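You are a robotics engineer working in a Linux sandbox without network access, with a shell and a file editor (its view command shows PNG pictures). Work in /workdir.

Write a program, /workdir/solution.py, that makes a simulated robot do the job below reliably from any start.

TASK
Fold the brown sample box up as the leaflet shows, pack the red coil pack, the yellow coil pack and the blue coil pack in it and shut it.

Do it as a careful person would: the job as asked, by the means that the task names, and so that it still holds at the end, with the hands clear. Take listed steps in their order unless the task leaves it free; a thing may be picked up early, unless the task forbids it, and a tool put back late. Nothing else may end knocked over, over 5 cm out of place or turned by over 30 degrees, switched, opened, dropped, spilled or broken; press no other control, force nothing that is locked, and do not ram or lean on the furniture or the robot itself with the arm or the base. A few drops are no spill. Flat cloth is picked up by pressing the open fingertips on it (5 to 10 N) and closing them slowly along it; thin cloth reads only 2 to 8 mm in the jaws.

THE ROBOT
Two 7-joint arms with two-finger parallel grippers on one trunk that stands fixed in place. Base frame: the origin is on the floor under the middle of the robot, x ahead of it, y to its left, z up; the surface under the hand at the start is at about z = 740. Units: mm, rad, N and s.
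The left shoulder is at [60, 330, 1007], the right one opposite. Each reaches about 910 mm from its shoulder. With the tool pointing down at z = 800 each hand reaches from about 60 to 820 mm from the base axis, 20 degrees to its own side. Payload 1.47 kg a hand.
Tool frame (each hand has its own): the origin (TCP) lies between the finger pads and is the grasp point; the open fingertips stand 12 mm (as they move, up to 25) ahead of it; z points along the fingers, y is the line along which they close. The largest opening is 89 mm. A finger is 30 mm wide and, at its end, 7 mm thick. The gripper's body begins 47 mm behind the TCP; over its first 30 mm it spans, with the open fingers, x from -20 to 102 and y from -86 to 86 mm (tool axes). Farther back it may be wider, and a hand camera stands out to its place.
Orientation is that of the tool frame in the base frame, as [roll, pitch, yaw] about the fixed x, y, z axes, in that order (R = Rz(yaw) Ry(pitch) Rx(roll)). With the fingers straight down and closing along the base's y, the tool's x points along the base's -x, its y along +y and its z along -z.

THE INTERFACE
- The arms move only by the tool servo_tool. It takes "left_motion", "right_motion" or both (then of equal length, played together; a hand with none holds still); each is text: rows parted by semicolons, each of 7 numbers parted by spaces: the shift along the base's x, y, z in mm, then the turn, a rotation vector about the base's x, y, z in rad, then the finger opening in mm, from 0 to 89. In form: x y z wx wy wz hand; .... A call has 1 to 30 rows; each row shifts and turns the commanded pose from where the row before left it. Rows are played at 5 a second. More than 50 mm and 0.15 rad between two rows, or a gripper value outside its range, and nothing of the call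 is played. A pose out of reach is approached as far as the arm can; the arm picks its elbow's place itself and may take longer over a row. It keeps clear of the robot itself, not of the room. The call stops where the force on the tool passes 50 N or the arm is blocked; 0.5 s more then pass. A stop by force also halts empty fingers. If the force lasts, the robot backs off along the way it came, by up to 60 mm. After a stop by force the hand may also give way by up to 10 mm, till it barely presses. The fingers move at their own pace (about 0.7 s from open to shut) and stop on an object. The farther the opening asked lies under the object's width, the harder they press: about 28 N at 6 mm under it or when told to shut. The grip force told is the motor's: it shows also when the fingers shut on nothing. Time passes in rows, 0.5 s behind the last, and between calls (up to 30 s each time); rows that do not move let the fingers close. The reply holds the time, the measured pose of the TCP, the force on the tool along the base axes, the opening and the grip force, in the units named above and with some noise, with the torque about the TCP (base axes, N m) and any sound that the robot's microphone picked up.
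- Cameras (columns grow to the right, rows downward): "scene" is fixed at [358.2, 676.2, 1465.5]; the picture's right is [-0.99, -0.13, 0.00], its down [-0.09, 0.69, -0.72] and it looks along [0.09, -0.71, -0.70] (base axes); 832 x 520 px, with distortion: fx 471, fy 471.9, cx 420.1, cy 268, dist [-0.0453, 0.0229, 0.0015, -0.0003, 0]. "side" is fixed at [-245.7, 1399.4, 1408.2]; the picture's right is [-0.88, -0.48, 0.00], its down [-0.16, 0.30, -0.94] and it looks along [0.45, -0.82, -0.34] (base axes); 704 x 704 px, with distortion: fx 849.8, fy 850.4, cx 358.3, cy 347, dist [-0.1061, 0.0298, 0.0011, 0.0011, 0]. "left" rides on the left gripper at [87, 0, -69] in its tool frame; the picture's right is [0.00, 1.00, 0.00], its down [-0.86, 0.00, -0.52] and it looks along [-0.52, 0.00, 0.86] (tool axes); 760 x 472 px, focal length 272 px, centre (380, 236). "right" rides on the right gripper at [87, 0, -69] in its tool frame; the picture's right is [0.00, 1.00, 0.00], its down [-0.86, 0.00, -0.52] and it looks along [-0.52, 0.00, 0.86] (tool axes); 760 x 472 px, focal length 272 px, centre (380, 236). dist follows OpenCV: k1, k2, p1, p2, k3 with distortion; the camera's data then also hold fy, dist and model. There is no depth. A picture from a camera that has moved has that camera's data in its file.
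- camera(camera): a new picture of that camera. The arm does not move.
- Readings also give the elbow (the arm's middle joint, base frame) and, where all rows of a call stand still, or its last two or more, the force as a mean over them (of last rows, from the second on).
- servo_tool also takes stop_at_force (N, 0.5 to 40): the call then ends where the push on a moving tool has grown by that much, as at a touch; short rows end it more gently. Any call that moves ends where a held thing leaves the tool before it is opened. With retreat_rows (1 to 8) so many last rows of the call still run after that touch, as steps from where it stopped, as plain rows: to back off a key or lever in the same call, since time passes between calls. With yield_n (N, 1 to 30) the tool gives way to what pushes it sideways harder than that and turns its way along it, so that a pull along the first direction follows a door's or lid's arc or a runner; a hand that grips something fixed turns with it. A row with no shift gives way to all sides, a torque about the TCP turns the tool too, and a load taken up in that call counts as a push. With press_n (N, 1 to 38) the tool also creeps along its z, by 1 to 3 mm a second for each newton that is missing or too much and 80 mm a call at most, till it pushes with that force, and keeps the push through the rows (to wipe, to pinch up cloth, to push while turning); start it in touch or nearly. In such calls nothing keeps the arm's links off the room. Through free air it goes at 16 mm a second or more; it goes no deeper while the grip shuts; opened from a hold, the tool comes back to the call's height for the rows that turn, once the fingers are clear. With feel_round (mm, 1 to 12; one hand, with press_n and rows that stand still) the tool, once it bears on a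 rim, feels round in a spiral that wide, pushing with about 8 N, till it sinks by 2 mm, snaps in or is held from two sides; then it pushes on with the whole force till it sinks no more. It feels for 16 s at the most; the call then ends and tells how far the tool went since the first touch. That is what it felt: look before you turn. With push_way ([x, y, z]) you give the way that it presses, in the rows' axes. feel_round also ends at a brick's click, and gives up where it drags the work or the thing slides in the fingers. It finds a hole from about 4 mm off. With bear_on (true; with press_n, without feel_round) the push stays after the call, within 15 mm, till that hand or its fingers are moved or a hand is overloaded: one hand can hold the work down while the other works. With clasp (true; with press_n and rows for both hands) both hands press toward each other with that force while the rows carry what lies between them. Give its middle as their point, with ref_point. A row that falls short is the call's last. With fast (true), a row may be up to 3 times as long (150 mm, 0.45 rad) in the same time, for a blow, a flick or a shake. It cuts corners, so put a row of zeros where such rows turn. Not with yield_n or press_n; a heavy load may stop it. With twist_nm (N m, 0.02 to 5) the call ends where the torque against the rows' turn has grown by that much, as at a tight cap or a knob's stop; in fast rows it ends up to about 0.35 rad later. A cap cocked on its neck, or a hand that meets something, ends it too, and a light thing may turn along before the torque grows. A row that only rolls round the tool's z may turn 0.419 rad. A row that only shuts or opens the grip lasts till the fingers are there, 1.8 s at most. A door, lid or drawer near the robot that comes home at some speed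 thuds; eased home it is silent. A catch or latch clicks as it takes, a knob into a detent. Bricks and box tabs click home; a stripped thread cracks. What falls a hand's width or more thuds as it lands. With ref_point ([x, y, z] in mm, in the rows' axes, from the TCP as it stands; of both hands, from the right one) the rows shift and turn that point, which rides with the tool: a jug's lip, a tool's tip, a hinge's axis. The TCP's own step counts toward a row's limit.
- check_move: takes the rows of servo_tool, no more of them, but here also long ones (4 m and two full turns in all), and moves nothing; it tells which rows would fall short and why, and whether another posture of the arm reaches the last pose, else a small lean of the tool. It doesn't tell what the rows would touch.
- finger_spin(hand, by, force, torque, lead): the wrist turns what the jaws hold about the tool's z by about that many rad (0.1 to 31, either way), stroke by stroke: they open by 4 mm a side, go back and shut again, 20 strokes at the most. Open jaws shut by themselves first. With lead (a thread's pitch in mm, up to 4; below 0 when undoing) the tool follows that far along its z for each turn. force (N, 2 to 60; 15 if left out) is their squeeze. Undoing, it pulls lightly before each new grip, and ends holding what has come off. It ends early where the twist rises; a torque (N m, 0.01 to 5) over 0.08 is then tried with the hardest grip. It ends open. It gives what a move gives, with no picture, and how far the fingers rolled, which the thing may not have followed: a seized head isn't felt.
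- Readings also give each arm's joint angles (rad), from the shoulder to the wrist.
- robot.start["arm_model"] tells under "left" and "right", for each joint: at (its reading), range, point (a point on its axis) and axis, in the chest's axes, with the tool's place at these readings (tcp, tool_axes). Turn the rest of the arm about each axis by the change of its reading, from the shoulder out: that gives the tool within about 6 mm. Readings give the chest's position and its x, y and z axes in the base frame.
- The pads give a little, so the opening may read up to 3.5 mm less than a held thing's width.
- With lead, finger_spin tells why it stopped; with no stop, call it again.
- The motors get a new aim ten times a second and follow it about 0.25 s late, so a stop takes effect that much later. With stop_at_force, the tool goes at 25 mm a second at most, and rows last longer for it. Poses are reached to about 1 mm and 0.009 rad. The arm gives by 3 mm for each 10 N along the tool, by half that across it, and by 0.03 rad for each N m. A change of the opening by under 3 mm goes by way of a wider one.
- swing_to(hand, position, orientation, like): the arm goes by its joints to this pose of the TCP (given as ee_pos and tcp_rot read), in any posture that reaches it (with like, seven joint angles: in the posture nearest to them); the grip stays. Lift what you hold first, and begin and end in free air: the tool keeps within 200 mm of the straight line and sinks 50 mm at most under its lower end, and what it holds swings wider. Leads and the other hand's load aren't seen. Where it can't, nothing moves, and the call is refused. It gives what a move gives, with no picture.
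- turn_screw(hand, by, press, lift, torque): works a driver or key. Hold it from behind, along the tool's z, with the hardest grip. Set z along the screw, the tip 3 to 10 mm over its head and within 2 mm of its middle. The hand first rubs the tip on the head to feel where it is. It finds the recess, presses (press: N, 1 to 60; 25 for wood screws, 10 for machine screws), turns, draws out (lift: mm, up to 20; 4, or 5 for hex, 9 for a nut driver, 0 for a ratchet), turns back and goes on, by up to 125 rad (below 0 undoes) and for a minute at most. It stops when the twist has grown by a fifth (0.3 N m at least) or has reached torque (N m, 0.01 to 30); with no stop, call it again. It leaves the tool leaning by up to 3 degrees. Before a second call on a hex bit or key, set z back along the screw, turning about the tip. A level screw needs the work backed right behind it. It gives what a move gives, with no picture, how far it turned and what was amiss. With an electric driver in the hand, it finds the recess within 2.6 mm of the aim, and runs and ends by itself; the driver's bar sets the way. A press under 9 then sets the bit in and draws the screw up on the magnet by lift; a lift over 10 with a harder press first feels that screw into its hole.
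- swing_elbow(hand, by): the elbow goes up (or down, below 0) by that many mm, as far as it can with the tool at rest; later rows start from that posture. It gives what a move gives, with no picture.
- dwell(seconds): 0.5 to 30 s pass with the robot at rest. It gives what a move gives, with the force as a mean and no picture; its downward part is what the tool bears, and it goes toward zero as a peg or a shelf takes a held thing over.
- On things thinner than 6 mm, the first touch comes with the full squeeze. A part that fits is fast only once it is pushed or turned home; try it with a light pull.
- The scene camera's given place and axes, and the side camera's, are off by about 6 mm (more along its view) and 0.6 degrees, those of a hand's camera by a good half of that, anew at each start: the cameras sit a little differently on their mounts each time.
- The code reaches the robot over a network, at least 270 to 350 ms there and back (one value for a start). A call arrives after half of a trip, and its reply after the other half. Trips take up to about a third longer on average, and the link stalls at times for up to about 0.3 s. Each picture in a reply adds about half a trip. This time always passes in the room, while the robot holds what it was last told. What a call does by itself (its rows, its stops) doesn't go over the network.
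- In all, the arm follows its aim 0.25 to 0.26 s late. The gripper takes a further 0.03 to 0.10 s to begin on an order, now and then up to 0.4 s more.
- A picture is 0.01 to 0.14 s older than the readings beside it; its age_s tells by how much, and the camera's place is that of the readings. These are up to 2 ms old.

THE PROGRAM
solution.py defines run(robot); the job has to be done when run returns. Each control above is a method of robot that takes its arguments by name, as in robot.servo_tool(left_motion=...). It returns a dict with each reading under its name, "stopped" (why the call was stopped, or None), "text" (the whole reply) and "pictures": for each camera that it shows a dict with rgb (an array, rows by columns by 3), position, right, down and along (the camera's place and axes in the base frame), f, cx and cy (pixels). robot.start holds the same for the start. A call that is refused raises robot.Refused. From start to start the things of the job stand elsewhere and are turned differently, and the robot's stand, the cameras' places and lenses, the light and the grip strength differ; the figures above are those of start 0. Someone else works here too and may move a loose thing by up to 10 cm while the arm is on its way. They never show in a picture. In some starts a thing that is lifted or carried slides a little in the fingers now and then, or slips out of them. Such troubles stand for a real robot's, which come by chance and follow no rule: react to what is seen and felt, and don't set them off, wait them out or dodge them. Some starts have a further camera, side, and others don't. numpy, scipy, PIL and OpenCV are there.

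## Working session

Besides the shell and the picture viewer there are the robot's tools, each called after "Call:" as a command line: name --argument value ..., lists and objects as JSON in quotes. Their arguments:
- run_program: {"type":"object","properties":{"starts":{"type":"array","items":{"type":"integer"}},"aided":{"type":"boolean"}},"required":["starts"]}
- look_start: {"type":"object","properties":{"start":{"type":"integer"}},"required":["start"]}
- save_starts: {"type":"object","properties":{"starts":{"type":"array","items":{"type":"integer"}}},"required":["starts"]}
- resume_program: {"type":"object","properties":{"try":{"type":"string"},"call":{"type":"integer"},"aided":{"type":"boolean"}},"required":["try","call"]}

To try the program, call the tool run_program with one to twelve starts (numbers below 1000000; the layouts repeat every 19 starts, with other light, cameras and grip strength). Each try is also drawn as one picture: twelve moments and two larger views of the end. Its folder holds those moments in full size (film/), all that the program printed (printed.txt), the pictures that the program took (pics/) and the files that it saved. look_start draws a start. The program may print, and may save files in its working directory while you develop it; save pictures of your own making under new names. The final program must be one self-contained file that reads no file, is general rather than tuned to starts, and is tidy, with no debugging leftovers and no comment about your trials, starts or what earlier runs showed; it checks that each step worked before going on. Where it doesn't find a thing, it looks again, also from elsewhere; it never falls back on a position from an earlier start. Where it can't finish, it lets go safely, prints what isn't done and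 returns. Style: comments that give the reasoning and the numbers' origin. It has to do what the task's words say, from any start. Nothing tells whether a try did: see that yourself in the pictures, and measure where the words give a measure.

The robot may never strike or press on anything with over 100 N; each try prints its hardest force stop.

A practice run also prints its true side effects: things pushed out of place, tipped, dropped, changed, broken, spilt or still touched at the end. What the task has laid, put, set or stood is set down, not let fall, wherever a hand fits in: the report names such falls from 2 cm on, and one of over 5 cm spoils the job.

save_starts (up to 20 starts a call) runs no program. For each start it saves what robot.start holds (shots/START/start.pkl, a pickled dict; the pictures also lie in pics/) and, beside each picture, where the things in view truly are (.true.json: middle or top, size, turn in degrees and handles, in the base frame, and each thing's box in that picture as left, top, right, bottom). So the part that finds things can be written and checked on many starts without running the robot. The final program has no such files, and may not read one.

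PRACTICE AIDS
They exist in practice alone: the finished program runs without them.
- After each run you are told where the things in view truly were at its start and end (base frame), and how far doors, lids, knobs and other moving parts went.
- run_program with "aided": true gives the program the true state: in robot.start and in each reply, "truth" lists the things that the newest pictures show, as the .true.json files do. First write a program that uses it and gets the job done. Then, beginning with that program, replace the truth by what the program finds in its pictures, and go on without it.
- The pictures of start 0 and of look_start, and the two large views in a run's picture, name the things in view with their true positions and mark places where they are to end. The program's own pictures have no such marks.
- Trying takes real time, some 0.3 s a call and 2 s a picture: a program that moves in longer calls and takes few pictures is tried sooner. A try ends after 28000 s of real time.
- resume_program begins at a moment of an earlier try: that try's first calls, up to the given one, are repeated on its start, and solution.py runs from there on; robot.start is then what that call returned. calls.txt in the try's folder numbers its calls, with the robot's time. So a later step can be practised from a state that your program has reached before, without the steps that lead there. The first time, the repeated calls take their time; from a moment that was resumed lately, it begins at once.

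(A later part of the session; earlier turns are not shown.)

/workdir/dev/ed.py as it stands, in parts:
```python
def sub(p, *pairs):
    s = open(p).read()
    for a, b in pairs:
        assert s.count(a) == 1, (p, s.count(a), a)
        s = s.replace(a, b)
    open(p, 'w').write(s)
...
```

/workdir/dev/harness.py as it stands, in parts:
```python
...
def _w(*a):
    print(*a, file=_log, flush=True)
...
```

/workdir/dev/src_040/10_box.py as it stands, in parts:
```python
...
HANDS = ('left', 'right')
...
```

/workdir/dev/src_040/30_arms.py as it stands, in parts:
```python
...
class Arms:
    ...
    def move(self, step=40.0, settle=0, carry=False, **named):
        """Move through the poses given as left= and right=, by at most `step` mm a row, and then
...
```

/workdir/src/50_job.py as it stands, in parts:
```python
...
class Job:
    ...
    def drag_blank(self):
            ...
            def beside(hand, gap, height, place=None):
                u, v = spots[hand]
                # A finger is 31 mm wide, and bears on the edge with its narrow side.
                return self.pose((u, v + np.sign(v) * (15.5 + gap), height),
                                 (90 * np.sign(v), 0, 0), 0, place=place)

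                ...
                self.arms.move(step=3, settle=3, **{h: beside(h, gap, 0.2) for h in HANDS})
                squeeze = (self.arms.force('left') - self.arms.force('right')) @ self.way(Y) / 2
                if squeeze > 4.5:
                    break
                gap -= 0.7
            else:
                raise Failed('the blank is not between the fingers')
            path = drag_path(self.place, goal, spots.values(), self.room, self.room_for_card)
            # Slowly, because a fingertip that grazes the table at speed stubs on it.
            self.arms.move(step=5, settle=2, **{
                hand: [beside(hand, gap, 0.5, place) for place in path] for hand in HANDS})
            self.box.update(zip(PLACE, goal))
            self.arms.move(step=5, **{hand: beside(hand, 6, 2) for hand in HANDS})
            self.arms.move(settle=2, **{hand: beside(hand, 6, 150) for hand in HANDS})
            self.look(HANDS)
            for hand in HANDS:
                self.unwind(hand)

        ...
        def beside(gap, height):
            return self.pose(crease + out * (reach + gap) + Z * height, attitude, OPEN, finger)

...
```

```bash
cd /workdir; cp -r src dev/src_042; grep -B7 -A3 "^FAILED" runs/042_start316/log.txt | cut -c1-290; echo; sed -e 's/J\[[^]]*\]//g' runs/042_start318/log.txt | grep -B14 -A1 "^FAILED" | cut -c1-220
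```

```text
  30 t54 drag_blank:995 l(-0.3,371.7,35.0) F(-0.2,0.3,-0.2) o0 J[-3 -28 -11 174 -9 33 94] r(104.6,-169.1,35.2) F(-0.6,0.1,0.2) o0 J[23 14 1 130 -1 35 105] |  
  31 t57 drag_blank:996 l(-0.3,371.7,-0.1) F(-0.3,-0.2,0.6) o0 J[-2 -17 -12 175 -9 21 94] r(104.8,-170.0,0.2) F(-0.1,0.0,-0.3) o0 J[23 19 1 131 -1 30 105] |  
  32 t59 drag_blank:1004 l(0.2,366.0,0.0) F(1.9,0.2,2.0) o0 J[-1 -17 -11 175 -8 21 95] r(104.8,-163.6,0.4) F(-0.2,0.3,-0.1) o0 J[24 19 1 131 -1 30 106] |  
  33 t60 drag_blank:1004 l(0.1,366.0,0.0) F(1.8,0.5,2.4) o0 J[-1 -17 -11 175 -8 21 95] r(104.9,-163.7,0.5) F(-0.1,0.4,0.8) o0 J[24 19 1 131 -1 30 106] |  
  34 t62 drag_blank:1004 l(-0.3,365.6,0.0) F(0.7,3.1,3.3) o0 J[-1 -17 -11 175 -8 21 95] r(104.9,-163.8,0.5) F(-0.6,-2.1,-0.2) o0 J[24 19 1 130 -1 30 106] |  
  35 t64 drag_blank:1004 l(-0.2,365.3,-0.1) F(-0.4,8.5,4.4) o0 J[-1 -16 -11 175 -8 21 95] r(105.7,-163.7,0.5) F(0.5,-4.1,-1.2) o0 J[24 19 0 130 -1 30 107] |  
  36 t67 drag_blank:1013 l(21.4,408.9,0.3) F(-0.3,-0.4,-0.5) o0 J[-4 -11 -17 170 -8 21 83] r(105.3,-123.8,1.4) F(-0.6,-0.3,0.3) o0 J[28 21 1 127 -1 32 114] |  ! stopped in row 12 (left hand): the force on the tool passed its limit at 50 N (the readings are from after the stop); the command
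FAILED the hand ran against something
  37 t69 let_go:967 l(21.9,409.8,60.8) F(0.6,-0.2,-0.1) o0 J[-7 -27 -15 168 -10 39 84] |  
  38 t71 let_go:967 r(106.0,-124.0,62.1) F(-0.5,-0.1,0.0) o0 J[28 13 1 126 -1 41 113] |  
  39 t72 unwind:940 l(22.7,410.5,198.7) F(-0.9,0.1,0.2) o0 J[-6 -43 -11 153 -8 70 85] |  
--
  53 t101 drag_blank:995 l(-0.6,372.1,35.2) F(0.1,0.5,0.0) o0 J[-38 -22 22 169 16 32 66] r(-105.5,-169.0,34.9) F(0.5,-0.5,0.5) o0 J[15 -17 33 164 19 31 113] |  
  54 t103 drag_blank:996 l(-1.6,372.0,0.2) F(0.4,0.3,0.8) o0 J[-40 -12 24 170 14 21 67] r(-103.6,-169.5,2.2) F(-0.5,-0.6,0.1) o0 J[11 -8 36 165 13 22 117] |  
  55 t105 drag_blank:1004 l(-0.3,366.5,-0.1) F(-1.4,1.6,2.8) o0 J[-39 -12 24 170 14 21 68] r(-103.2,-163.3,0.2) F(0.7,0.0,1.5) o0 J[11 -7 37 164 12 21 119] |  
  56 t106 drag_blank:1004 l(-0.3,365.8,0.0) F(-0.1,4.5,1.1) o0 J[-39 -12 25 171 14 21 69] r(-104.2,-163.8,0.1) F(-0.1,-2.7,1.0) o0 J[11 -7 37 164 12 21 119] |  
  57 t108 drag_blank:1004 l(-0.3,365.6,0.3) F(1.3,3.9,0.5) o0 J[-39 -12 25 171 14 21 69] r(-104.3,-163.8,0.1) F(-0.6,-3.3,2.4) o0 J[11 -7 37 164 12 21 119] |  
  58 t110 drag_blank:1004 l(0.6,365.1,0.2) F(0.9,6.4,1.0) o0 J[-39 -12 25 171 14 21 69] r(-104.6,-164.0,0.1) F(0.6,-5.1,2.7) o0 J[11 -7 37 164 12 21 119] |  
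  59 t115 drag_blank:1013 l(28.0,423.7,1.0) F(0.4,-0.0,0.3) o0 J[-47 -4 19 162 4 21 62] r(-107.1,-97.6,-0.1) F(-0.0,-0.1,1.4) o0 J[12 2 42 156 -3 22 142] |  ! stopped in row 19 (right hand): the force on the tool passed its limit at 50 N (the readings are from after the stop); the commande
FAILED the hand ran against something
  60 t117 let_go:967 l(27.7,424.2,61.7) F(0.1,-0.2,-0.3) o0 J[-44 -17 17 160 9 37 58] |  
  61 t119 let_go:967 r(-106.9,-96.8,60.6) F(-0.4,0.5,1.0) o0 J[16 -13 40 155 14 37 129] |  
  62 t120 unwind:940 l(29.0,425.6,198.3) F(0.6,-0.4,-0.3) o0 J[-43 -33 13 147 8 65 57] |  

  182 t377 turn_inner_wall_down:1232 l(1.0,58.9,9.4) F(-2.0,2.9,33.7) o0  r(1.0,-73.0,34.4) F(0.5,-0.6,0.2) o44  |  ! stopped in row 3 (right hand): the held thing left the tool; the commanded pose is now the measured on
  183 t378 turn_inner_wall_down:1232 l(1.0,58.8,9.4) F(-3.8,2.9,31.8) o0  r(-0.1,-72.3,34.8) F(-1.1,-2.5,3.7) o46  |  
  184 t380 turn_inner_wall_down:1232 l(1.0,58.8,9.4) F(-1.6,1.9,31.5) o0  r(-0.1,-74.7,29.0) F(-1.1,0.6,3.0) o42  |  ! stopped in row 3 (right hand): the held thing left the tool; the commanded pose is now the measured o
  185 t381 turn_inner_wall_down:1232 l(1.0,58.9,9.4) F(-3.3,2.7,31.3) o0  r(0.9,-75.3,26.9) F(-1.2,-4.4,5.6) o40  |  
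  186 t382 turn_inner_wall_down:1232 l(1.1,58.8,9.4) F(-2.7,2.7,32.0) o0  r(1.7,-76.5,23.1) F(0.7,0.2,3.4) o38  |  ! stopped in row 3 (right hand): the held thing left the tool; the commanded pose is now the measured one
  187 t383 turn_inner_wall_down:1232 l(1.1,58.8,9.4) F(-2.4,1.6,32.5) o0  r(2.1,-76.9,19.4) F(-0.9,-3.6,6.1) o37  |  
  188 t385 turn_inner_wall_down:1232 l(1.1,58.8,9.4) F(-3.2,2.4,32.6) o0  r(0.6,-79.4,12.1) F(-0.3,-3.0,0.6) o32  |  ! stopped in row 3 (right hand): the held thing left the tool; the commanded pose is now the measured o
  189 t386 turn_inner_wall_down:1232 l(1.1,58.8,9.4) F(-3.1,2.3,33.1) o0  r(0.5,-79.6,12.7) F(0.8,-3.3,-2.4) o32  |  
  190 t388 pinch_inner_wall:1246 l(1.2,58.9,9.4) F(-2.6,2.9,32.5) o0  r(0.8,-79.3,12.3) F(-1.9,-5.0,4.9) o32  |  
  191 t390 pinch_inner_wall:1250 l(1.2,58.9,9.4) F(-2.4,2.3,32.2) o0  r(0.4,-82.7,11.7) F(0.4,-4.5,1.7) o25  |  
  192 t393 pinch_inner_wall:1250 l(1.2,58.9,9.6) F(-3.2,2.0,33.6) o0  r(0.8,-84.2,13.6) F(2.1,-1.5,-0.3) o22  |  
  193 t395 pinch_inner_wall:1250 l(1.2,58.9,9.9) F(-2.6,3.2,33.5) o0  r(0.5,-85.5,17.4) F(1.0,2.0,-1.0) o20  |  
  194 t396 pinch_inner_wall:1250 l(1.3,58.5,9.8) F(-3.2,2.1,33.4) o0  r(0.6,-85.7,18.4) F(1.5,2.2,-2.3) o18  |  
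  195 t397 pinch_inner_wall:1255 l(0.8,58.8,9.8) F(-1.0,0.3,3.8) o0  r(0.1,-85.3,19.1) F(0.9,0.9,-0.3) o30  |  ! stopped in row 2 (left hand): the force on the tool passed its limit at 50 N (the readings are from after t
FAILED the hand ran against something
  196 t399 let_go:967 l(1.3,59.1,9.7) F(-0.7,-0.2,5.3) o0  r(0.8,-85.8,78.4) F(1.0,0.7,0.1) o30  |  
```

```bash
cd /workdir; python3 - <<'E'
exec(open('dev/ed.py').read())
sub('src/50_job.py',
("""            # Slowly, because a fingertip that grazes the table at speed stubs on it.
            self.arms.move(step=5, settle=2, **{
                hand: [beside(hand, gap, 0.5, place) for place in path] for hand in HANDS})
""","""            # A little off the table, because a fingertip that grazes it stubs on it.
            self.arms.move(step=5, settle=2, **{
                hand: [beside(hand, gap, 1.4, place) for place in (self.place, *path)]
                for hand in HANDS})
"""))
E
cat > dev/e15.py <<'E'

# ---- experiment: stop after the drag
def _stop(j): _w('STOP'); raise SystemExit
Job.fold_sides = _stop
_r2 = run
def run(robot):
    try: _r2(robot)
    except SystemExit: pass
E
./mk.sh dev/harness.py dev/e15.py; for d in runs/037_* runs/040_* runs/042_*; do echo -n "$(basename $d | sed s/start//):$(grep -cE 'drag_blank:10(1[0-9])' $d/log.txt) "; done
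```

```text
1686 solution.py
037_201:0 037_203:0 037_204:0 037_205:0 037_206:0 037_207:0 037_208:0 037_209:0 037_210:0 037_211:0 040_107:5 040_208:4 040_301:4 040_302:4 040_303:4 040_304:4 042_311:4 042_312:4 042_313:3 042_314:4 042_315:4 042_316:5 042_317:4 042_318:3 042_319:4 042_322:4 
```

Call:
run_program --starts '[316,107,12,31,208,315]' --aided true

```text
start 316: the program ran to its end; ended at 91 s after 44 calls; force stops 0; side effects: none; picture: runs/043_start316/film.png
truly, at the start (base frame, mm): brown sample box middle [354.0, 6.0, 741.0], turned 9.0 degrees; red coil pack middle [447.0, -305.0, 757.0], turned 90.0 degrees; brown sample box inside top [354.0, 8.0, 743.0], turned 9.0 degrees; yellow coil pack middle [381.0, -302.0, 757.0], turned 85.0 degrees; blue coil pack middle [315.0, -299.0, 757.0], turned 89.0 degrees; brown sample box right side middle [463.0, 24.0, 741.0], turned to 0.0 degrees (shut 90.0, open 0.0); brown sample box right front ear middle [481.0, -92.0, 741.0], turned to -0.0 degrees (shut 90.0, open 0.0); brown sample box front wall middle [372.0, -108.0, 741.0], turned to -0.0 degrees (shut 90.0, open 0.0); brown sample box right back ear middle [445.0, 137.0, 741.0], turned to 0.0 degrees (shut 90.0, open 0.0); brown sample box wall top middle [376.0, -135.0, 741.0], turned to -0.0 degrees (shut 90.0, open 0.0); brown sample box inner wall middle [380.0, -162.0, 741.0], turned to 0.0 degrees (shut 90.0, open 0.0); brown sample box back wall middle [336.0, 121.0, 741.0], turned to -0.0 degrees (shut 90.0, open 0.0); box leaflet middle [663.0, 198.0, 873.0], turned -98.0 degrees; brown sample box left side middle [245.0, -11.0, 741.0], turned to 0.0 degrees (shut 90.0, open 0.0); sample board middle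 [381.0, -302.0, 743.0], turned 88.0 degrees; brown sample box left front ear middle [263.0, -127.0, 741.0], turned to -0.0 degrees (shut 90.0, open 0.0)
truly, at the end (base frame, mm): brown sample box middle [355.0, 230.0, 741.0], turned -2.0 degrees; red coil pack middle [447.0, -305.0, 757.0], turned 90.0 degrees; brown sample box inside top [356.0, 232.0, 743.0], turned -2.0 degrees; yellow coil pack middle [381.0, -302.0, 757.0], turned 85.0 degrees; blue coil pack middle [315.0, -299.0, 757.0], turned 89.0 degrees; brown sample box lid flap middle [369.0, 562.0, 742.0], turned to -0.0 degrees (shut 90.0, open 0.0); brown sample box right front ear middle [461.0, 108.0, 742.0], turned to 1.2 degrees (shut 90.0, open 0.0); brown sample box inner wall middle [349.0, 60.0, 742.0], turned to -0.0 degrees (shut 90.0, open 0.0); brown sample box wall top middle [350.0, 87.0, 742.0], turned to -0.0 degrees (shut 90.0, open 0.0); brown sample box front wall middle [351.0, 114.0, 742.0], turned to 0.0 degrees (shut 90.0, open 0.0); brown sample box lid middle [365.0, 456.0, 742.0], turned to -0.0 degrees (shut 90.0, open 0.0); brown sample box right side middle [466.0, 226.0, 742.0], turned to 0.0 degrees (shut 90.0, open 0.0); brown sample box right lid wing middle [465.0, 455.0, 742.0], turned to -0.0 degrees (shut 90.0, open 0.0); brown sample box left lid wing middle [264.0, 464.0, 742.0], turned to -0.0 degrees (shut 90.0, open 0.0); box leaflet middle [663.0, 198.0, 873.0], turned -98.0 degrees; brown sample box left front ear middle [240.0, 117.0, 742.0], turned to 0.0 degrees (shut 90.0, open 0.0)
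truly, parts that move: brown sample box right side turns from 90 (shut) to 0 (open) degrees: 0 at the start, 0 to 0 on the way, 0 at the end; brown sample box right front ear turns from 90 (shut) to 0 (open) degrees: -0 at the start, -0 to 2 on the way, 1.2 at the end; brown sample box front wall turns from 90 (shut) to 0 (open) degrees: -0 at the start, -0 to -0 on the way, 0 at the end; brown sample box right back ear turns from 90 (shut) to 0 (open) degrees: 0 at the start, 0 to 0 on the way, 0 at the end; brown sample box wall top turns from 90 (shut) to 0 (open) degrees: -0 at the start, -0 to -0 on the way, -0 at the end; brown sample box inner wall turns from 90 (shut) to 0 (open) degrees: 0 at the start, 0 to 0 on the way, -0 at the end; brown sample box back wall turns from 90 (shut) to 0 (open) degrees: -0 at the start, -0 to -0 on the way, -0 at the end; brown sample box left side turns from 90 (shut) to 0 (open) degrees: 0 at the start, 0 to 0 on the way, 0 at the end

start 107: the program ran to its end; ended at 92 s after 43 calls; force stops 0; side effects: none; picture: runs/043_start107/film.png
truly, at the start (base frame, mm): brown sample box middle [354.0, 6.0, 741.0], turned 9.0 degrees; red coil pack middle [447.0, -305.0, 757.0], turned 90.0 degrees; brown sample box inside top [354.0, 8.0, 743.0], turned 9.0 degrees; yellow coil pack middle [381.0, -302.0, 757.0], turned 85.0 degrees; blue coil pack middle [315.0, -299.0, 757.0], turned 89.0 degrees; sample board middle [381.0, -302.0, 743.0], turned 88.0 degrees; brown sample box front wall middle [372.0, -108.0, 741.0], turned to -0.0 degrees (shut 90.0, open 0.0); brown sample box right side middle [463.0, 24.0, 741.0], turned to 0.0 degrees (shut 90.0, open 0.0); brown sample box wall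 top middle [376.0, -135.0, 741.0], turned to -0.0 degrees (shut 90.0, open 0.0); brown sample box right front ear middle [481.0, -92.0, 741.0], turned to -0.0 degrees (shut 90.0, open 0.0); brown sample box inner wall middle [380.0, -162.0, 741.0], turned to 0.0 degrees (shut 90.0, open 0.0); brown sample box left side middle [245.0, -11.0, 741.0], turned to 0.0 degrees (shut 90.0, open 0.0); brown sample box back wall middle [336.0, 121.0, 741.0], turned to -0.0 degrees (shut 90.0, open 0.0); brown sample box left front ear middle [263.0, -127.0, 741.0], turned to -0.0 degrees (shut 90.0, open 0.0); brown sample box right back ear middle [445.0, 137.0, 741.0], turned to 0.0 degrees (shut 90.0, open 0.0); brown sample box left back ear middle [227.0, 103.0, 741.0], turned to 0.0 degrees (shut 90.0, open 0.0)
truly, at the end (base frame, mm): brown sample box middle [362.0, 278.0, 741.0], turned -2.0 degrees; red coil pack middle [447.0, -305.0, 757.0], turned 90.0 degrees; brown sample box inside top [362.0, 280.0, 743.0], turned -2.0 degrees; yellow coil pack middle [381.0, -302.0, 757.0], turned 85.0 degrees; blue coil pack middle [315.0, -299.0, 757.0], turned 89.0 degrees; brown sample box lid flap middle [376.0, 610.0, 741.0], turned to -0.0 degrees (shut 90.0, open 0.0); brown sample box right front ear middle [467.0, 156.0, 742.0], turned to 1.1 degrees (shut 90.0, open 0.0); brown sample box inner wall middle [354.0, 108.0, 742.0], turned to -0.0 degrees (shut 90.0, open 0.0); brown sample box wall top middle [355.0, 135.0, 742.0], turned to -0.0 degrees (shut 90.0, open 0.0); brown sample box front wall middle [357.0, 163.0, 742.0], turned to 0.0 degrees (shut 90.0, open 0.0); box leaflet middle [663.0, 198.0, 873.0], turned -98.0 degrees; brown sample box lid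 middle [371.0, 504.0, 742.0], turned to -0.0 degrees (shut 90.0, open 0.0); brown sample box right side middle [472.0, 274.0, 742.0], turned to 0.0 degrees (shut 90.0, open 0.0); brown sample box right lid wing middle [472.0, 503.0, 741.0], turned to -0.0 degrees (shut 90.0, open 0.0); brown sample box left lid wing middle [271.0, 512.0, 742.0], turned to 0.0 degrees (shut 90.0, open 0.0); brown sample box left front ear middle [246.0, 166.0, 742.0], turned to 0.0 degrees (shut 90.0, open 0.0)
truly, parts that move: brown sample box front wall turns from 90 (shut) to 0 (open) degrees: -0 at the start, -0 to -0 on the way, 0 at the end; brown sample box right side turns from 90 (shut) to 0 (open) degrees: 0 at the start, 0 to 0 on the way, 0 at the end; brown sample box wall top turns from 90 (shut) to 0 (open) degrees: -0 at the start, -0 to -0 on the way, -0 at the end; brown sample box right front ear turns from 90 (shut) to 0 (open) degrees: -0 at the start, -0 to 1.2 on the way, 1.1 at the end; brown sample box inner wall turns from 90 (shut) to 0 (open) degrees: 0 at the start, 0 to 0 on the way, -0 at the end; brown sample box left side turns from 90 (shut) to 0 (open) degrees: 0 at the start, 0 to 0 on the way, 0 at the end; brown sample box back wall turns from 90 (shut) to 0 (open) degrees: -0 at the start, -0 to -0 on the way, -0 at the end; brown sample box left front ear turns from 90 (shut) to 0 (open) degrees: -0 at the start, -0 to -0 on the way, 0 at the end

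start 12: the program ran to its end; ended at 128 s after 64 calls; force stops 0; side effects: none; picture: runs/043_start12/film.png
truly, at the start (base frame, mm): brown sample box middle [354.0, 6.0, 741.0], turned 9.0 degrees; red coil pack middle [447.0, -305.0, 757.0], turned 90.0 degrees; brown sample box inside top [354.0, 8.0, 743.0], turned 9.0 degrees; yellow coil pack middle [381.0, -302.0, 757.0], turned 85.0 degrees; blue coil pack middle [315.0, -299.0, 757.0], turned 89.0 degrees; brown sample box right side middle [463.0, 24.0, 741.0], turned to 0.0 degrees (shut 90.0, open 0.0); brown sample box right front ear middle [481.0, -92.0, 741.0], turned to -0.0 degrees (shut 90.0, open 0.0); sample board middle [381.0, -302.0, 743.0], turned 88.0 degrees; box leaflet middle [663.0, 198.0, 873.0], turned -98.0 degrees; brown sample box right back ear middle [445.0, 137.0, 741.0], turned to 0.0 degrees (shut 90.0, open 0.0); brown sample box front wall middle [372.0, -108.0, 741.0], turned to -0.0 degrees (shut 90.0, open 0.0); brown sample box wall top middle [376.0, -135.0, 741.0], turned to -0.0 degrees (shut 90.0, open 0.0); brown sample box inner wall middle [380.0, -162.0, 741.0], turned to 0.0 degrees (shut 90.0, open 0.0); brown sample box back wall middle [336.0, 121.0, 741.0], turned to -0.0 degrees (shut 90.0, open 0.0); brown sample box left side middle [245.0, -11.0, 741.0], turned to 0.0 degrees (shut 90.0, open 0.0); brown sample box right lid wing middle [418.0, 249.0, 741.0], turned to 0.0 degrees (shut 90.0, open 0.0)
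truly, at the end (base frame, mm): brown sample box middle [360.0, 279.0, 741.0], turned -3.0 degrees; red coil pack middle [447.0, -305.0, 757.0], turned 90.0 degrees; brown sample box inside top [360.0, 281.0, 743.0], turned -3.0 degrees; yellow coil pack middle [381.0, -302.0, 757.0], turned 85.0 degrees; blue coil pack middle [315.0, -299.0, 757.0], turned 89.0 degrees; brown sample box inner wall middle [352.0, 109.0, 742.0], turned to -0.0 degrees (shut 90.0, open 0.0); brown sample box lid flap middle [376.0, 611.0, 742.0], turned to -0.1 degrees (shut 90.0, open 0.0); brown sample box wall top middle [353.0, 136.0, 742.0], turned to 0.0 degrees (shut 90.0, open 0.0); brown sample box front wall middle [354.0, 163.0, 742.0], turned to 0.3 degrees (shut 90.0, open 0.0); brown sample box right front ear middle [465.0, 156.0, 742.0], turned to 0.0 degrees (shut 90.0, open 0.0); brown sample box left front ear middle [244.0, 167.0, 742.0], turned to 0.0 degrees (shut 90.0, open 0.0); brown sample box lid middle [371.0, 505.0, 742.0], turned to -0.1 degrees (shut 90.0, open 0.0); brown sample box right lid wing middle [472.0, 503.0, 742.0], turned to 0.0 degrees (shut 90.0, open 0.0); brown sample box left lid wing middle [271.0, 513.0, 742.0], turned to 0.0 degrees (shut 90.0, open 0.0); brown sample box right side middle [471.0, 274.0, 742.0], turned to 0.1 degrees (shut 90.0, open 0.0); brown sample box left side middle [250.0, 284.0, 741.0], turned to 0.0 degrees (shut 90.0, open 0.0)
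truly, parts that move: brown sample box right side turns from 90 (shut) to 0 (open) degrees: 0 at the start, 0 to 0.1 on the way, 0.1 at the end; brown sample box right front ear turns from 90 (shut) to 0 (open) degrees: -0 at the start, -0.1 to -0 on the way, 0 at the end; brown sample box right back ear turns from 90 (shut) to 0 (open) degrees: 0 at the start, 0 to 0 on the way, 0 at the end; brown sample box front wall turns from 90 (shut) to 0 (open) degrees: -0 at the start, -0 to 0.3 on the way, 0.3 at the end; brown sample box wall top turns from 90 (shut) to 0 (open) degrees: -0 at the start, -0 to 0.1 on the way, 0 at the end; brown sample box inner wall turns from 90 (shut) to 0 (open) degrees: 0 at the start, 0 to 0 on the way, -0 at the end; brown sample box back wall turns from 90 (shut) to 0 (open) degrees: -0 at the start, -0 to -0 on the way, 0 at the end; brown sample box left side turns from 90 (shut) to 0 (open) degrees: 0 at the start, 0 to 0 on the way, 0 at the end

start 31: the program ran to its end; ended at 103 s after 46 calls; force stops 0; side effects: none; picture: runs/043_start31/film.png
truly, at the start (base frame, mm): brown sample box middle [354.0, 6.0, 741.0], turned 9.0 degrees; red coil pack middle [447.0, -305.0, 757.0], turned 90.0 degrees; brown sample box inside top [354.0, 8.0, 743.0], turned 9.0 degrees; yellow coil pack middle [381.0, -302.0, 757.0], turned 85.0 degrees; blue coil pack middle [315.0, -299.0, 757.0], turned 89.0 degrees; sample board middle [381.0, -302.0, 743.0], turned 88.0 degrees; brown sample box inner wall middle [380.0, -162.0, 741.0], turned to 0.0 degrees (shut 90.0, open 0.0); brown sample box left front ear middle [263.0, -127.0, 741.0], turned to -0.0 degrees (shut 90.0, open 0.0); brown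 sample box wall top middle [376.0, -135.0, 741.0], turned to -0.0 degrees (shut 90.0, open 0.0); brown sample box front wall middle [372.0, -108.0, 741.0], turned to -0.0 degrees (shut 90.0, open 0.0); brown sample box right side middle [463.0, 24.0, 741.0], turned to 0.0 degrees (shut 90.0, open 0.0); brown sample box right front ear middle [481.0, -92.0, 741.0], turned to -0.0 degrees (shut 90.0, open 0.0); brown sample box right back ear middle [445.0, 137.0, 741.0], turned to 0.0 degrees (shut 90.0, open 0.0); brown sample box back wall middle [336.0, 121.0, 741.0], turned to -0.0 degrees (shut 90.0, open 0.0); brown sample box left side middle [245.0, -11.0, 741.0], turned to 0.0 degrees (shut 90.0, open 0.0); box leaflet middle [663.0, 198.0, 873.0], turned -98.0 degrees
truly, at the end (base frame, mm): brown sample box middle [362.0, 279.0, 741.0], turned -2.0 degrees; red coil pack middle [447.0, -305.0, 757.0], turned 90.0 degrees; brown sample box inside top [362.0, 281.0, 743.0], turned -2.0 degrees; yellow coil pack middle [381.0, -302.0, 757.0], turned 85.0 degrees; blue coil pack middle [315.0, -299.0, 757.0], turned 89.0 degrees; brown sample box lid flap middle [374.0, 611.0, 741.0], turned to -0.0 degrees (shut 90.0, open 0.0); brown sample box right front ear middle [468.0, 157.0, 742.0], turned to 1.3 degrees (shut 90.0, open 0.0); brown sample box inner wall middle [355.0, 109.0, 742.0], turned to -0.0 degrees (shut 90.0, open 0.0); brown sample box wall top middle [356.0, 136.0, 742.0], turned to -0.0 degrees (shut 90.0, open 0.0); brown sample box front wall middle [357.0, 163.0, 742.0], turned to 0.0 degrees (shut 90.0, open 0.0); box leaflet middle [663.0, 198.0, 873.0], turned -98.0 degrees; brown sample box lid middle [370.0, 505.0, 742.0],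 turned to -0.0 degrees (shut 90.0, open 0.0); brown sample box right side middle [472.0, 275.0, 742.0], turned to 0.0 degrees (shut 90.0, open 0.0); brown sample box right lid wing middle [471.0, 504.0, 742.0], turned to 0.0 degrees (shut 90.0, open 0.0); brown sample box left lid wing middle [270.0, 512.0, 742.0], turned to 0.0 degrees (shut 90.0, open 0.0); brown sample box left front ear middle [247.0, 166.0, 742.0], turned to 0.0 degrees (shut 90.0, open 0.0)
truly, parts that move: brown sample box inner wall turns from 90 (shut) to 0 (open) degrees: 0 at the start, 0 to 0 on the way, -0 at the end; brown sample box left front ear turns from 90 (shut) to 0 (open) degrees: -0 at the start, -0 to -0 on the way, 0 at the end; brown sample box wall top turns from 90 (shut) to 0 (open) degrees: -0 at the start, -0 to -0 on the way, -0 at the end; brown sample box front wall turns from 90 (shut) to 0 (open) degrees: -0 at the start, -0 to -0 on the way, 0 at the end; brown sample box right side turns from 90 (shut) to 0 (open) degrees: 0 at the start, 0 to 0 on the way, 0 at the end; brown sample box right front ear turns from 90 (shut) to 0 (open) degrees: -0 at the start, -0 to 1.3 on the way, 1.3 at the end; brown sample box right back ear turns from 90 (shut) to 0 (open) degrees: 0 at the start, 0 to 0 on the way, 0 at the end; brown sample box back wall turns from 90 (shut) to 0 (open) degrees: -0 at the start, -0 to -0 on the way, -0 at the end

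start 208: the program ran to its end; ended at 96 s after 45 calls; force stops 0; side effects: none; picture: runs/043_start208/film.png
truly, at the start (base frame, mm): brown sample box middle [370.0, 82.0, 741.0], turned -18.0 degrees; red coil pack middle [347.0, -223.0, 757.0], turned -160.0 degrees; brown sample box inside top [370.0, 84.0, 743.0], turned -18.0 degrees; yellow coil pack middle [367.0, -286.0, 757.0], turned -165.0 degrees; blue coil pack middle [388.0, -349.0, 757.0], turned -161.0 degrees; sample board middle [367.0, -286.0, 743.0], turned -162.0 degrees; box leaflet middle [693.0, 91.0, 873.0], turned -90.0 degrees; brown sample box right side middle [475.0, 47.0, 741.0], turned to 0.0 degrees (shut 90.0, open 0.0); brown sample box right front ear middle [437.0, -64.0, 741.0], turned to -0.0 degrees (shut 90.0, open 0.0); brown sample box right back ear middle [511.0, 157.0, 741.0], turned to 0.0 degrees (shut 90.0, open 0.0); brown sample box inner wall middle [316.0, -79.0, 741.0], turned to 0.0 degrees (shut 90.0, open 0.0); brown sample box front wall middle [333.0, -28.0, 741.0], turned to -0.0 degrees (shut 90.0, open 0.0); brown sample box wall top middle [324.0, -53.0, 741.0], turned to -0.0 degrees (shut 90.0, open 0.0); brown sample box back wall middle [406.0, 192.0, 741.0], turned to -0.0 degrees (shut 90.0, open 0.0); brown sample box right lid wing middle [538.0, 268.0, 741.0], turned to 0.0 degrees (shut 90.0, open 0.0); brown sample box left side middle [265.0, 117.0, 741.0], turned to 0.0 degrees (shut 90.0, open 0.0)
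truly, at the end (base frame, mm): brown sample box middle [383.0, 127.0, 741.0], turned 0.0 degrees; red coil pack middle [347.0, -223.0, 757.0], turned -160.0 degrees; brown sample box inside top [383.0, 129.0, 743.0], turned 0.0 degrees; yellow coil pack middle [367.0, -286.0, 757.0], turned -165.0 degrees; blue coil pack middle [388.0, -349.0, 757.0], turned -161.0 degrees; brown sample box inner wall middle [383.0, -43.0, 742.0], turned to -0.0 degrees (shut 90.0, open 0.0); brown sample box lid flap middle [383.0, 459.0, 742.0], turned to -0.0 degrees (shut 90.0, open 0.0); brown sample box wall top middle [383.0, -16.0, 742.0], turned to -0.0 degrees (shut 90.0, open 0.0); brown sample box front wall middle [383.0, 11.0, 742.0], turned to 0.2 degrees (shut 90.0, open 0.0); brown sample box left front ear middle [273.0, 10.0, 742.0], turned to 0.0 degrees (shut 90.0, open 0.0); brown sample box lid middle [383.0, 353.0, 742.0], turned to 0.0 degrees (shut 90.0, open 0.0); brown sample box right front ear middle [494.0, 10.0, 742.0], turned to 0.0 degrees (shut 90.0, open 0.0); brown sample box left lid wing middle [283.0, 357.0, 742.0], turned to 0.0 degrees (shut 90.0, open 0.0); brown sample box right lid wing middle [484.0, 356.0, 742.0], turned to -0.0 degrees (shut 90.0, open 0.0); sample board middle [367.0, -286.0, 743.0], turned -162.0 degrees; brown sample box left side middle [273.0, 127.0, 742.0], turned to 0.0 degrees (shut 90.0, open 0.0)
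truly, parts that move: brown sample box right side turns from 90 (shut) to 0 (open) degrees: 0 at the start, 0 to 0 on the way, 0 at the end; brown sample box right front ear turns from 90 (shut) to 0 (open) degrees: -0 at the start, -0 to -0 on the way, 0 at the end; brown sample box right back ear turns from 90 (shut) to 0 (open) degrees: 0 at the start, 0 to 0 on the way, 0 at the end; brown sample box inner wall turns from 90 (shut) to 0 (open) degrees: 0 at the start, 0 to 0 on the way, -0 at the end; brown sample box front wall turns from 90 (shut) to 0 (open) degrees: -0 at the start, -0 to 0.2 on the way, 0.2 at the end; brown sample box wall top turns from 90 (shut) to 0 (open) degrees: -0 at the start, -0 to -0 on the way, -0 at the end; brown sample box back wall turns from 90 (shut) to 0 (open) degrees: -0 at the start, -0 to -0 on the way, -0 at the end; brown sample box right lid wing turns from 90 (shut) to 0 (open) degrees: 0 at the start, 0 to 0 on the way, -0 at the end

start 315: the program ran to its end; ended at 97 s after 44 calls; force stops 0; side effects: none; picture: runs/043_start315/film.png
truly, at the start (base frame, mm): brown sample box middle [488.0, 240.0, 741.0], turned 33.0 degrees; red coil pack middle [402.0, -134.0, 757.0], turned -123.0 degrees; brown sample box inside top [487.0, 242.0, 743.0], turned 33.0 degrees; yellow coil pack middle [456.0, -172.0, 757.0], turned -128.0 degrees; blue coil pack middle [510.0, -210.0, 757.0], turned -124.0 degrees; sample board middle [456.0, -172.0, 743.0], turned -125.0 degrees; brown sample box left side middle [395.0, 181.0, 741.0], turned to 0.0 degrees (shut 90.0, open 0.0); brown sample box left back ear middle [333.0, 278.0, 741.0], turned to 0.0 degrees (shut 90.0, open 0.0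); brown sample box back wall middle [425.0, 338.0, 741.0], turned to -0.0 degrees (shut 90.0, open 0.0); brown sample box left front ear middle [458.0, 82.0, 741.0], turned to -0.0 degrees (shut 90.0, open 0.0); brown sample box front wall middle [550.0, 143.0, 741.0], turned to -0.0 degrees (shut 90.0, open 0.0); brown sample box wall top middle [565.0, 120.0, 741.0], turned to -0.0 degrees (shut 90.0, open 0.0); brown sample box right side middle [581.0, 300.0, 741.0], turned to 0.0 degrees (shut 90.0, open 0.0); brown sample box inner wall middle [580.0, 97.0, 741.0], turned to 0.0 degrees (shut 90.0, open 0.0); brown sample box left lid wing middle [279.0, 379.0, 741.0], turned to 0.0 degrees (shut 90.0, open 0.0); brown sample box right back ear middle [519.0, 397.0, 741.0], turned to 0.0 degrees (shut 90.0, open 0.0)
truly, at the end (base frame, mm): brown sample box middle [413.0, 175.0, 742.0], turned 0.0 degrees; red coil pack middle [402.0, -134.0, 757.0], turned -123.0 degrees; brown sample box inside top [413.0, 176.0, 743.0], turned 0.0 degrees; yellow coil pack middle [456.0, -172.0, 757.0], turned -128.0 degrees; blue coil pack middle [510.0, -210.0, 757.0], turned -124.0 degrees; brown sample box inner wall middle [413.0, 4.0, 742.0], turned to -0.0 degrees (shut 90.0, open 0.0); brown sample box lid flap middle [413.0, 507.0, 742.0], turned to 0.0 degrees (shut 90.0, open 0.0); brown sample box wall top middle [413.0, 31.0, 742.0], turned to -0.0 degrees (shut 90.0, open 0.0); brown sample box front wall middle [413.0, 59.0, 742.0], turned to 0.2 degrees (shut 90.0, open 0.0); sample board middle [456.0, -172.0, 743.0], turned -125.0 degrees; brown sample box left front ear middle [302.0, 57.0, 742.0], turned to 0.0 degrees (shut 90.0, open 0.0); brown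 sample box right front ear middle [523.0, 57.0, 742.0], turned to 0.0 degrees (shut 90.0, open 0.0); brown sample box right lid wing middle [514.0, 404.0, 741.0], turned to -0.0 degrees (shut 90.0, open 0.0); brown sample box lid middle [413.0, 401.0, 741.0], turned to 0.0 degrees (shut 90.0, open 0.0); brown sample box left lid wing middle [312.0, 404.0, 741.0], turned to -0.0 degrees (shut 90.0, open 0.0); brown sample box left side middle [302.0, 175.0, 742.0], turned to 0.0 degrees (shut 90.0, open 0.0)
truly, parts that move: brown sample box left side turns from 90 (shut) to 0 (open) degrees: 0 at the start, 0 to 0 on the way, 0 at the end; brown sample box left back ear turns from 90 (shut) to 0 (open) degrees: 0 at the start, 0 to 0 on the way, 0 at the end; brown sample box back wall turns from 90 (shut) to 0 (open) degrees: -0 at the start, -0 to -0 on the way, -0 at the end; brown sample box left front ear turns from 90 (shut) to 0 (open) degrees: -0 at the start, -0 to -0 on the way, 0 at the end; brown sample box front wall turns from 90 (shut) to 0 (open) degrees: -0 at the start, -0 to 0.2 on the way, 0.2 at the end; brown sample box wall top turns from 90 (shut) to 0 (open) degrees: -0 at the start, -0 to -0 on the way, -0 at the end; brown sample box right side turns from 90 (shut) to 0 (open) degrees: 0 at the start, 0 to 0 on the way, 0 at the end; brown sample box inner wall turns from 90 (shut) to 0 (open) degrees: 0 at the start, 0 to 0 on the way, -0 at the end
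```

```bash
cd /workdir; ls; ls runs | tail -20; cat mk.sh; for s in 316 12; do echo == $s; sed -e 's/J\[[^]]*\]//g' runs/043_start$s/log.txt | cut -c1-220 | tail -45; done
```

```text
__pycache__
dev
last.sh
lay.py
mk.sh
pics
rect.py
runs
shots
show.sh
solution.py
src
start0
041_start305
041_start306
041_start307
041_start308
042_start311
042_start312
042_start313
042_start314
042_start315
042_start316
042_start317
042_start318
042_start319
042_start322
043_start107
043_start12
043_start208
043_start31
043_start315
043_start316
#!/bin/bash
# ./mk.sh [harness files]: src/*.py + extras -> solution.py
cd /workdir; cat src/*.py "$@" > solution.py; python3 -m py_compile solution.py; wc -l solution.py
== 316
  1 t5 unwind:940 l(107.8,-35.8,273.5) F(0.8,-0.0,0.3) o89  |  
  2 t6 unwind:940 r(-5.4,-502.1,300.4) F(0.5,0.3,-0.1) o89  |  
  3 t8 straighten:592 r(-5.8,-502.7,301.0) F(-0.4,-0.5,0.4) o89  |  
  4 t12 survey:852 l(80.8,218.5,259.5) F(0.2,-0.1,0.4) o89  r(29.0,-133.5,259.4) F(0.0,-0.4,-0.6) o89  |  
  7 t15 survey:852 l(75.8,188.5,110.9) F(-0.0,0.4,-0.2) o89  r(33.8,-106.8,108.6) F(-0.0,0.5,-0.6) o89  |  
  10 t20 survey:852 l(89.7,289.3,110.8) F(-0.3,0.2,-0.1) o89  r(48.7,-7.3,108.0) F(-0.4,1.4,-0.3) o89  |  
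  13 t23 survey:852 l(80.7,219.5,161.7) F(-0.0,-0.2,-0.2) o89  r(30.9,-133.9,159.1) F(0.6,0.2,-0.2) o89  |  
  16 t27 survey:852 l(94.1,320.5,109.6) F(0.3,0.2,0.0) o89  r(52.4,23.3,107.7) F(0.0,0.2,0.6) o89  |  
  19 t31 survey:852 l(80.2,220.3,219.2) F(-0.2,0.0,0.2) o89  r(29.1,-135.1,218.8) F(-0.6,-0.5,0.4) o89  |  
  23 t42 straighten:592 l(81.8,222.0,219.1) F(-0.0,-0.2,0.3) o89  |  
  24 t44 straighten:592 r(26.1,-131.5,219.3) F(0.6,-0.3,-0.5) o89  |  
SURVEY [352.9   7.1   8.9] err u-0.7 v0.7 yaw-0.1 [-0.6  -0.43  0.16 -8.16  1.37 -0.3   0.23  0.    0.  ] [-0.01  0.01  0.21 -0.74 -2.09  3.6   0.67 -0.47 -0.52] [ 0.02  0.1  -0.05  0.93 -1.04 -3.96  1.11  0.25  0.43] wo
  25 t52 approach:832 l(-0.1,371.0,69.2) F(-0.6,0.2,0.6) o0  r(103.6,-169.4,69.2) F(-0.0,-0.1,-0.6) o0  |  
LOOK 27 t52 lr (352.9 7.3 9.0) (256, 2) err u-0.6 v0.8 yaw-0.0  | 
  28 t56 drag_blank:995 l(0.0,371.4,35.2) F(-0.2,-0.6,0.2) o0  r(103.6,-168.4,33.2) F(0.5,0.4,0.2) o0  |  
  29 t57 drag_blank:995 l(0.2,372.1,34.6) F(0.7,0.8,-0.6) o0  r(105.8,-170.3,35.3) F(0.3,1.2,0.2) o0  |  
  30 t59 drag_blank:995 l(0.3,372.0,34.7) F(-0.6,0.4,0.1) o0  r(104.5,-169.1,35.0) F(-0.1,-0.3,-0.2) o0  |  
  31 t61 drag_blank:996 l(0.2,372.2,-0.1) F(0.4,0.5,1.2) o0  r(104.6,-169.8,0.3) F(-0.7,0.0,-0.3) o0  |  ! stopped in row 7 (left hand): the force on the tool changed by as much as was asked; the commanded pose now lies 
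  32 t63 drag_blank:1004 l(-0.2,365.7,0.2) F(-0.3,-1.2,0.0) o0  r(104.6,-164.2,0.1) F(0.2,0.8,1.0) o0  |  
  33 t65 drag_blank:1004 l(-0.2,366.0,0.2) F(-0.3,1.1,0.1) o0  r(104.8,-163.6,0.3) F(-0.4,-1.2,0.8) o0  |  
  34 t67 drag_blank:1004 l(-0.7,365.4,0.1) F(-1.2,2.8,0.4) o0  r(104.8,-164.0,0.3) F(-0.2,-3.5,-0.1) o0  |  
  35 t68 drag_blank:1004 l(-0.9,365.4,0.0) F(-0.3,5.5,0.3) o0  r(105.6,-163.8,0.3) F(1.1,-3.6,-0.2) o0  |  
  36 t75 drag_blank:1013 l(54.3,470.6,1.8) F(-0.3,3.2,0.6) o0  r(105.3,-66.4,2.2) F(0.4,-2.7,-0.1) o0  | rfe=2 
  37 t82 drag_blank:1013 l(111.6,578.8,2.2) F(0.6,2.4,-0.1) o0  r(104.3,40.4,1.8) F(-1.0,-3.5,0.2) o0  | rfe=1 
  38 t83 drag_blank:1017 l(0.1,371.4,1.7) F(0.9,-0.5,-0.2) o0  r(104.8,-169.5,2.5) F(0.2,-0.9,-0.1) o0  | rfe=1 
  39 t85 drag_blank:1018 l(-0.2,371.3,150.9) F(0.1,-0.5,-0.2) o0  r(104.7,-170.5,149.3) F(-1.4,0.0,-0.2) o0  | rfe=1 
LOOK 41 t85 lr (354.6 231.1 -2.3) (411, 4) err u-0.9 v0.5 yaw-0.3  | rfe=1
  42 t88 unwind:940 l(5.5,372.6,199.2) F(0.4,0.8,-0.4) o0  | rfe=1 
  43 t90 straighten:592 l(5.6,372.7,199.6) F(-0.2,-0.8,0.3) o0  | rfe=1 
  44 t91 unwind:940 r(102.4,-171.2,199.4) F(-0.4,-0.1,-1.0) o0  | rfe=1 
STOP
== 12
  5 t13 survey:852 l(78.1,223.9,259.9) F(0.2,-0.7,0.0) o89  r(26.6,-133.1,259.3) F(0.3,0.3,0.1) o89  |  
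  8 t16 survey:852 l(74.6,195.3,109.6) F(-0.6,-0.1,1.3) o89  r(31.4,-101.6,110.9) F(-0.3,-0.5,-0.4) o89  |  
  11 t21 survey:852 l(88.4,292.8,110.4) F(0.2,-0.4,-0.4) o89  r(44.8,-2.7,109.8) F(0.2,0.1,0.6) o89  |  
  14 t24 survey:852 l(78.6,223.1,159.3) F(0.2,-0.1,0.9) o89  r(27.4,-132.9,159.1) F(0.8,0.4,-0.3) o89  |  
  17 t29 survey:852 l(92.4,321.1,109.9) F(0.6,0.4,-0.7) o89  r(49.4,24.2,108.9) F(0.0,0.0,-0.1) o89  |  
  20 t32 survey:852 l(78.8,221.6,218.5) F(-0.3,0.6,-0.8) o89  r(25.8,-134.8,217.9) F(0.4,-0.4,0.6) o89  |  
  24 t42 straighten:592 r(22.4,-142.6,217.9) F(0.2,0.2,0.0) o89  |  
SURVEY [353.8   6.6   8.9] err u0.1 v-0.0 yaw-0.1 [ 0.12 -0.24  0.49  1.16  4.01  7.62  0.37 -0.   -0.  ] [ 0.35 -0.07 -0.14 -1.42 -0.13 -0.08  0.63  0.32 -0.92] [ 0.2   0.06  0.01  1.23  1.14  4.32  0.65 -0.29  0.93] wo
  25 t50 approach:832 l(-1.4,373.7,71.1) F(0.5,0.3,0.5) o0  r(104.6,-169.2,69.1) F(-0.2,-0.4,0.1) o0  |  
LOOK 27 t50 lr (353.8 6.7 9.0) (260, 2) err u0.2 v0.1 yaw-0.0  | 
  28 t54 drag_blank:995 l(-2.6,373.0,38.0) F(0.5,0.1,0.3) o0  r(105.7,-169.5,35.0) F(0.0,-1.0,0.0) o0  |  
  29 t56 drag_blank:995 l(1.1,372.7,34.1) F(0.2,0.5,-0.4) o0  r(104.2,-169.5,35.2) F(-0.6,0.1,1.1) o0  |  
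  30 t57 drag_blank:995 l(-0.3,372.3,34.3) F(-0.2,0.3,-0.7) o0  r(104.2,-169.4,35.1) F(0.7,-1.5,-0.4) o0  |  
  31 t59 drag_blank:996 l(0.8,372.4,0.0) F(0.1,-0.0,-0.4) o0  r(105.1,-170.3,1.2) F(0.3,-0.4,-0.6) o0  |  
  32 t61 drag_blank:1004 l(1.0,366.4,-0.1) F(-1.0,1.3,2.2) o0  r(105.1,-163.7,0.0) F(-0.6,-1.4,3.0) o0  |  
  33 t63 drag_blank:1004 l(1.0,365.8,0.0) F(-0.5,2.4,2.8) o0  r(104.7,-162.7,0.1) F(0.1,-1.7,1.5) o0  |  
  34 t65 drag_blank:1004 l(1.0,365.6,0.0) F(-0.4,4.0,3.3) o0  r(104.9,-162.8,0.1) F(0.1,-1.5,0.9) o0  |  
  35 t66 drag_blank:1004 l(1.0,365.5,0.0) F(-1.7,7.4,4.0) o0  r(104.9,-162.9,0.1) F(1.1,-4.7,0.5) o0  |  
  36 t73 drag_blank:1013 l(61.5,493.0,0.2) F(-0.1,0.6,0.1) o0  r(112.8,-42.6,2.9) F(-0.4,-1.8,4.0) o0  |  
  37 t80 drag_blank:1013 l(125.6,621.3,1.2) F(0.5,-0.2,0.1) o0  r(117.9,84.1,2.9) F(1.1,-2.6,5.5) o0  |  
  38 t82 drag_blank:1013 l(126.9,625.1,0.4) F(-0.5,-0.0,0.3) o0  r(118.4,88.7,2.7) F(0.2,-2.6,5.2) o0  |  
  39 t83 drag_blank:1017 l(2.3,372.8,2.1) F(-0.3,-0.5,0.2) o0  r(103.2,-166.1,2.9) F(-0.9,2.4,4.1) o0  |  
  40 t85 drag_blank:1018 l(1.2,371.8,150.9) F(0.0,-0.1,-0.6) o0  r(102.3,-169.5,150.3) F(0.2,1.2,-0.5) o0  |  
LOOK 42 t85 lr (330.5 191.7 15.6) (186, 3) err u0.2 v0.2 yaw-0.4  | 
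  43 t88 unwind:940 l(171.6,428.9,198.2) F(0.8,-0.5,-0.1) o0  |  
  44 t89 unwind:940 r(95.3,-117.6,200.6) F(-0.1,-0.3,0.0) o0  |  
  45 t92 approach:832 l(47.6,370.0,70.2) F(-0.2,0.3,0.0) o0  r(-1.8,-213.6,68.1) F(-0.6,-0.7,-0.1) o0  |  
LOOK 47 t92 lr (330.5 191.8 15.6) (218, 2) err u0.2 v0.2 yaw-0.4  | 
  48 t96 drag_blank:995 l(46.9,371.1,35.5) F(0.4,-0.6,-0.2) o0  r(-0.6,-211.2,33.5) F(-0.0,-0.4,0.2) o0  |  
  49 t98 drag_blank:995 l(44.9,371.8,34.7) F(0.1,0.7,-0.5) o0  r(0.2,-214.1,35.3) F(-0.4,0.8,0.1) o0  |  
  50 t99 drag_blank:995 l(45.5,372.2,35.0) F(-0.9,-0.0,0.5) o0  r(0.3,-214.1,35.3) F(0.4,-0.6,-0.1) o0  |  
  51 t102 drag_blank:996 l(45.2,373.1,0.2) F(-0.5,-0.6,2.6) o0  r(-0.3,-214.9,0.7) F(0.1,0.2,0.2) o0  |  ! stopped in row 7 (left hand): the force on the tool changed by as much as was asked; the commanded pose now lies 
  52 t104 drag_blank:1004 l(45.4,366.5,0.0) F(-0.5,1.9,1.5) o0  r(-0.6,-207.3,0.4) F(0.4,-0.7,-0.3) o0  |  
  53 t105 drag_blank:1004 l(45.6,365.8,0.2) F(1.4,2.0,2.0) o0  r(-0.5,-207.3,0.4) F(1.1,0.3,-0.7) o0  |  
  54 t107 drag_blank:1004 l(45.5,365.7,0.2) F(-0.5,3.4,2.9) o0  r(-0.2,-207.4,0.2) F(0.1,-3.5,0.1) o0  |  
  55 t108 drag_blank:1004 l(44.9,364.8,0.0) F(1.9,4.8,0.6) o0  r(-0.1,-208.0,0.2) F(-0.3,-3.8,0.4) o0  |  
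  56 t110 drag_blank:1004 l(44.9,364.8,0.0) F(-0.3,5.4,0.8) o0  r(-0.2,-208.0,0.3) F(-0.3,-6.4,0.3) o0  |  
  57 t117 drag_blank:1013 l(175.3,402.2,0.8) F(3.0,5.4,-0.3) o0  r(-10.9,-141.7,0.3) F(-2.0,-5.4,-0.4) o0  |  
  58 t120 drag_blank:1013 l(211.2,409.1,0.7) F(2.3,5.0,0.2) o0  r(-14.5,-119.8,0.8) F(-2.0,-5.4,0.1) o0  |  
  59 t122 drag_blank:1017 l(45.0,371.0,1.3) F(-0.2,0.5,0.5) o0  r(0.3,-213.4,2.3) F(-1.0,0.0,0.1) o0  |  
  60 t124 drag_blank:1018 l(44.1,370.4,149.2) F(-0.2,0.2,-0.4) o0  r(0.4,-214.4,149.2) F(0.3,-0.5,-0.1) o0  |  
LOOK 62 t124 lr (360.1 279.5 -2.8) (417, 3) err u0.0 v0.3 yaw0.2  | 
  63 t127 unwind:940 l(45.1,372.1,198.8) F(0.4,-0.6,-0.7) o0  |  
  64 t128 unwind:940 r(0.5,-214.3,199.4) F(0.5,0.1,-0.8) o0  |  
STOP
```

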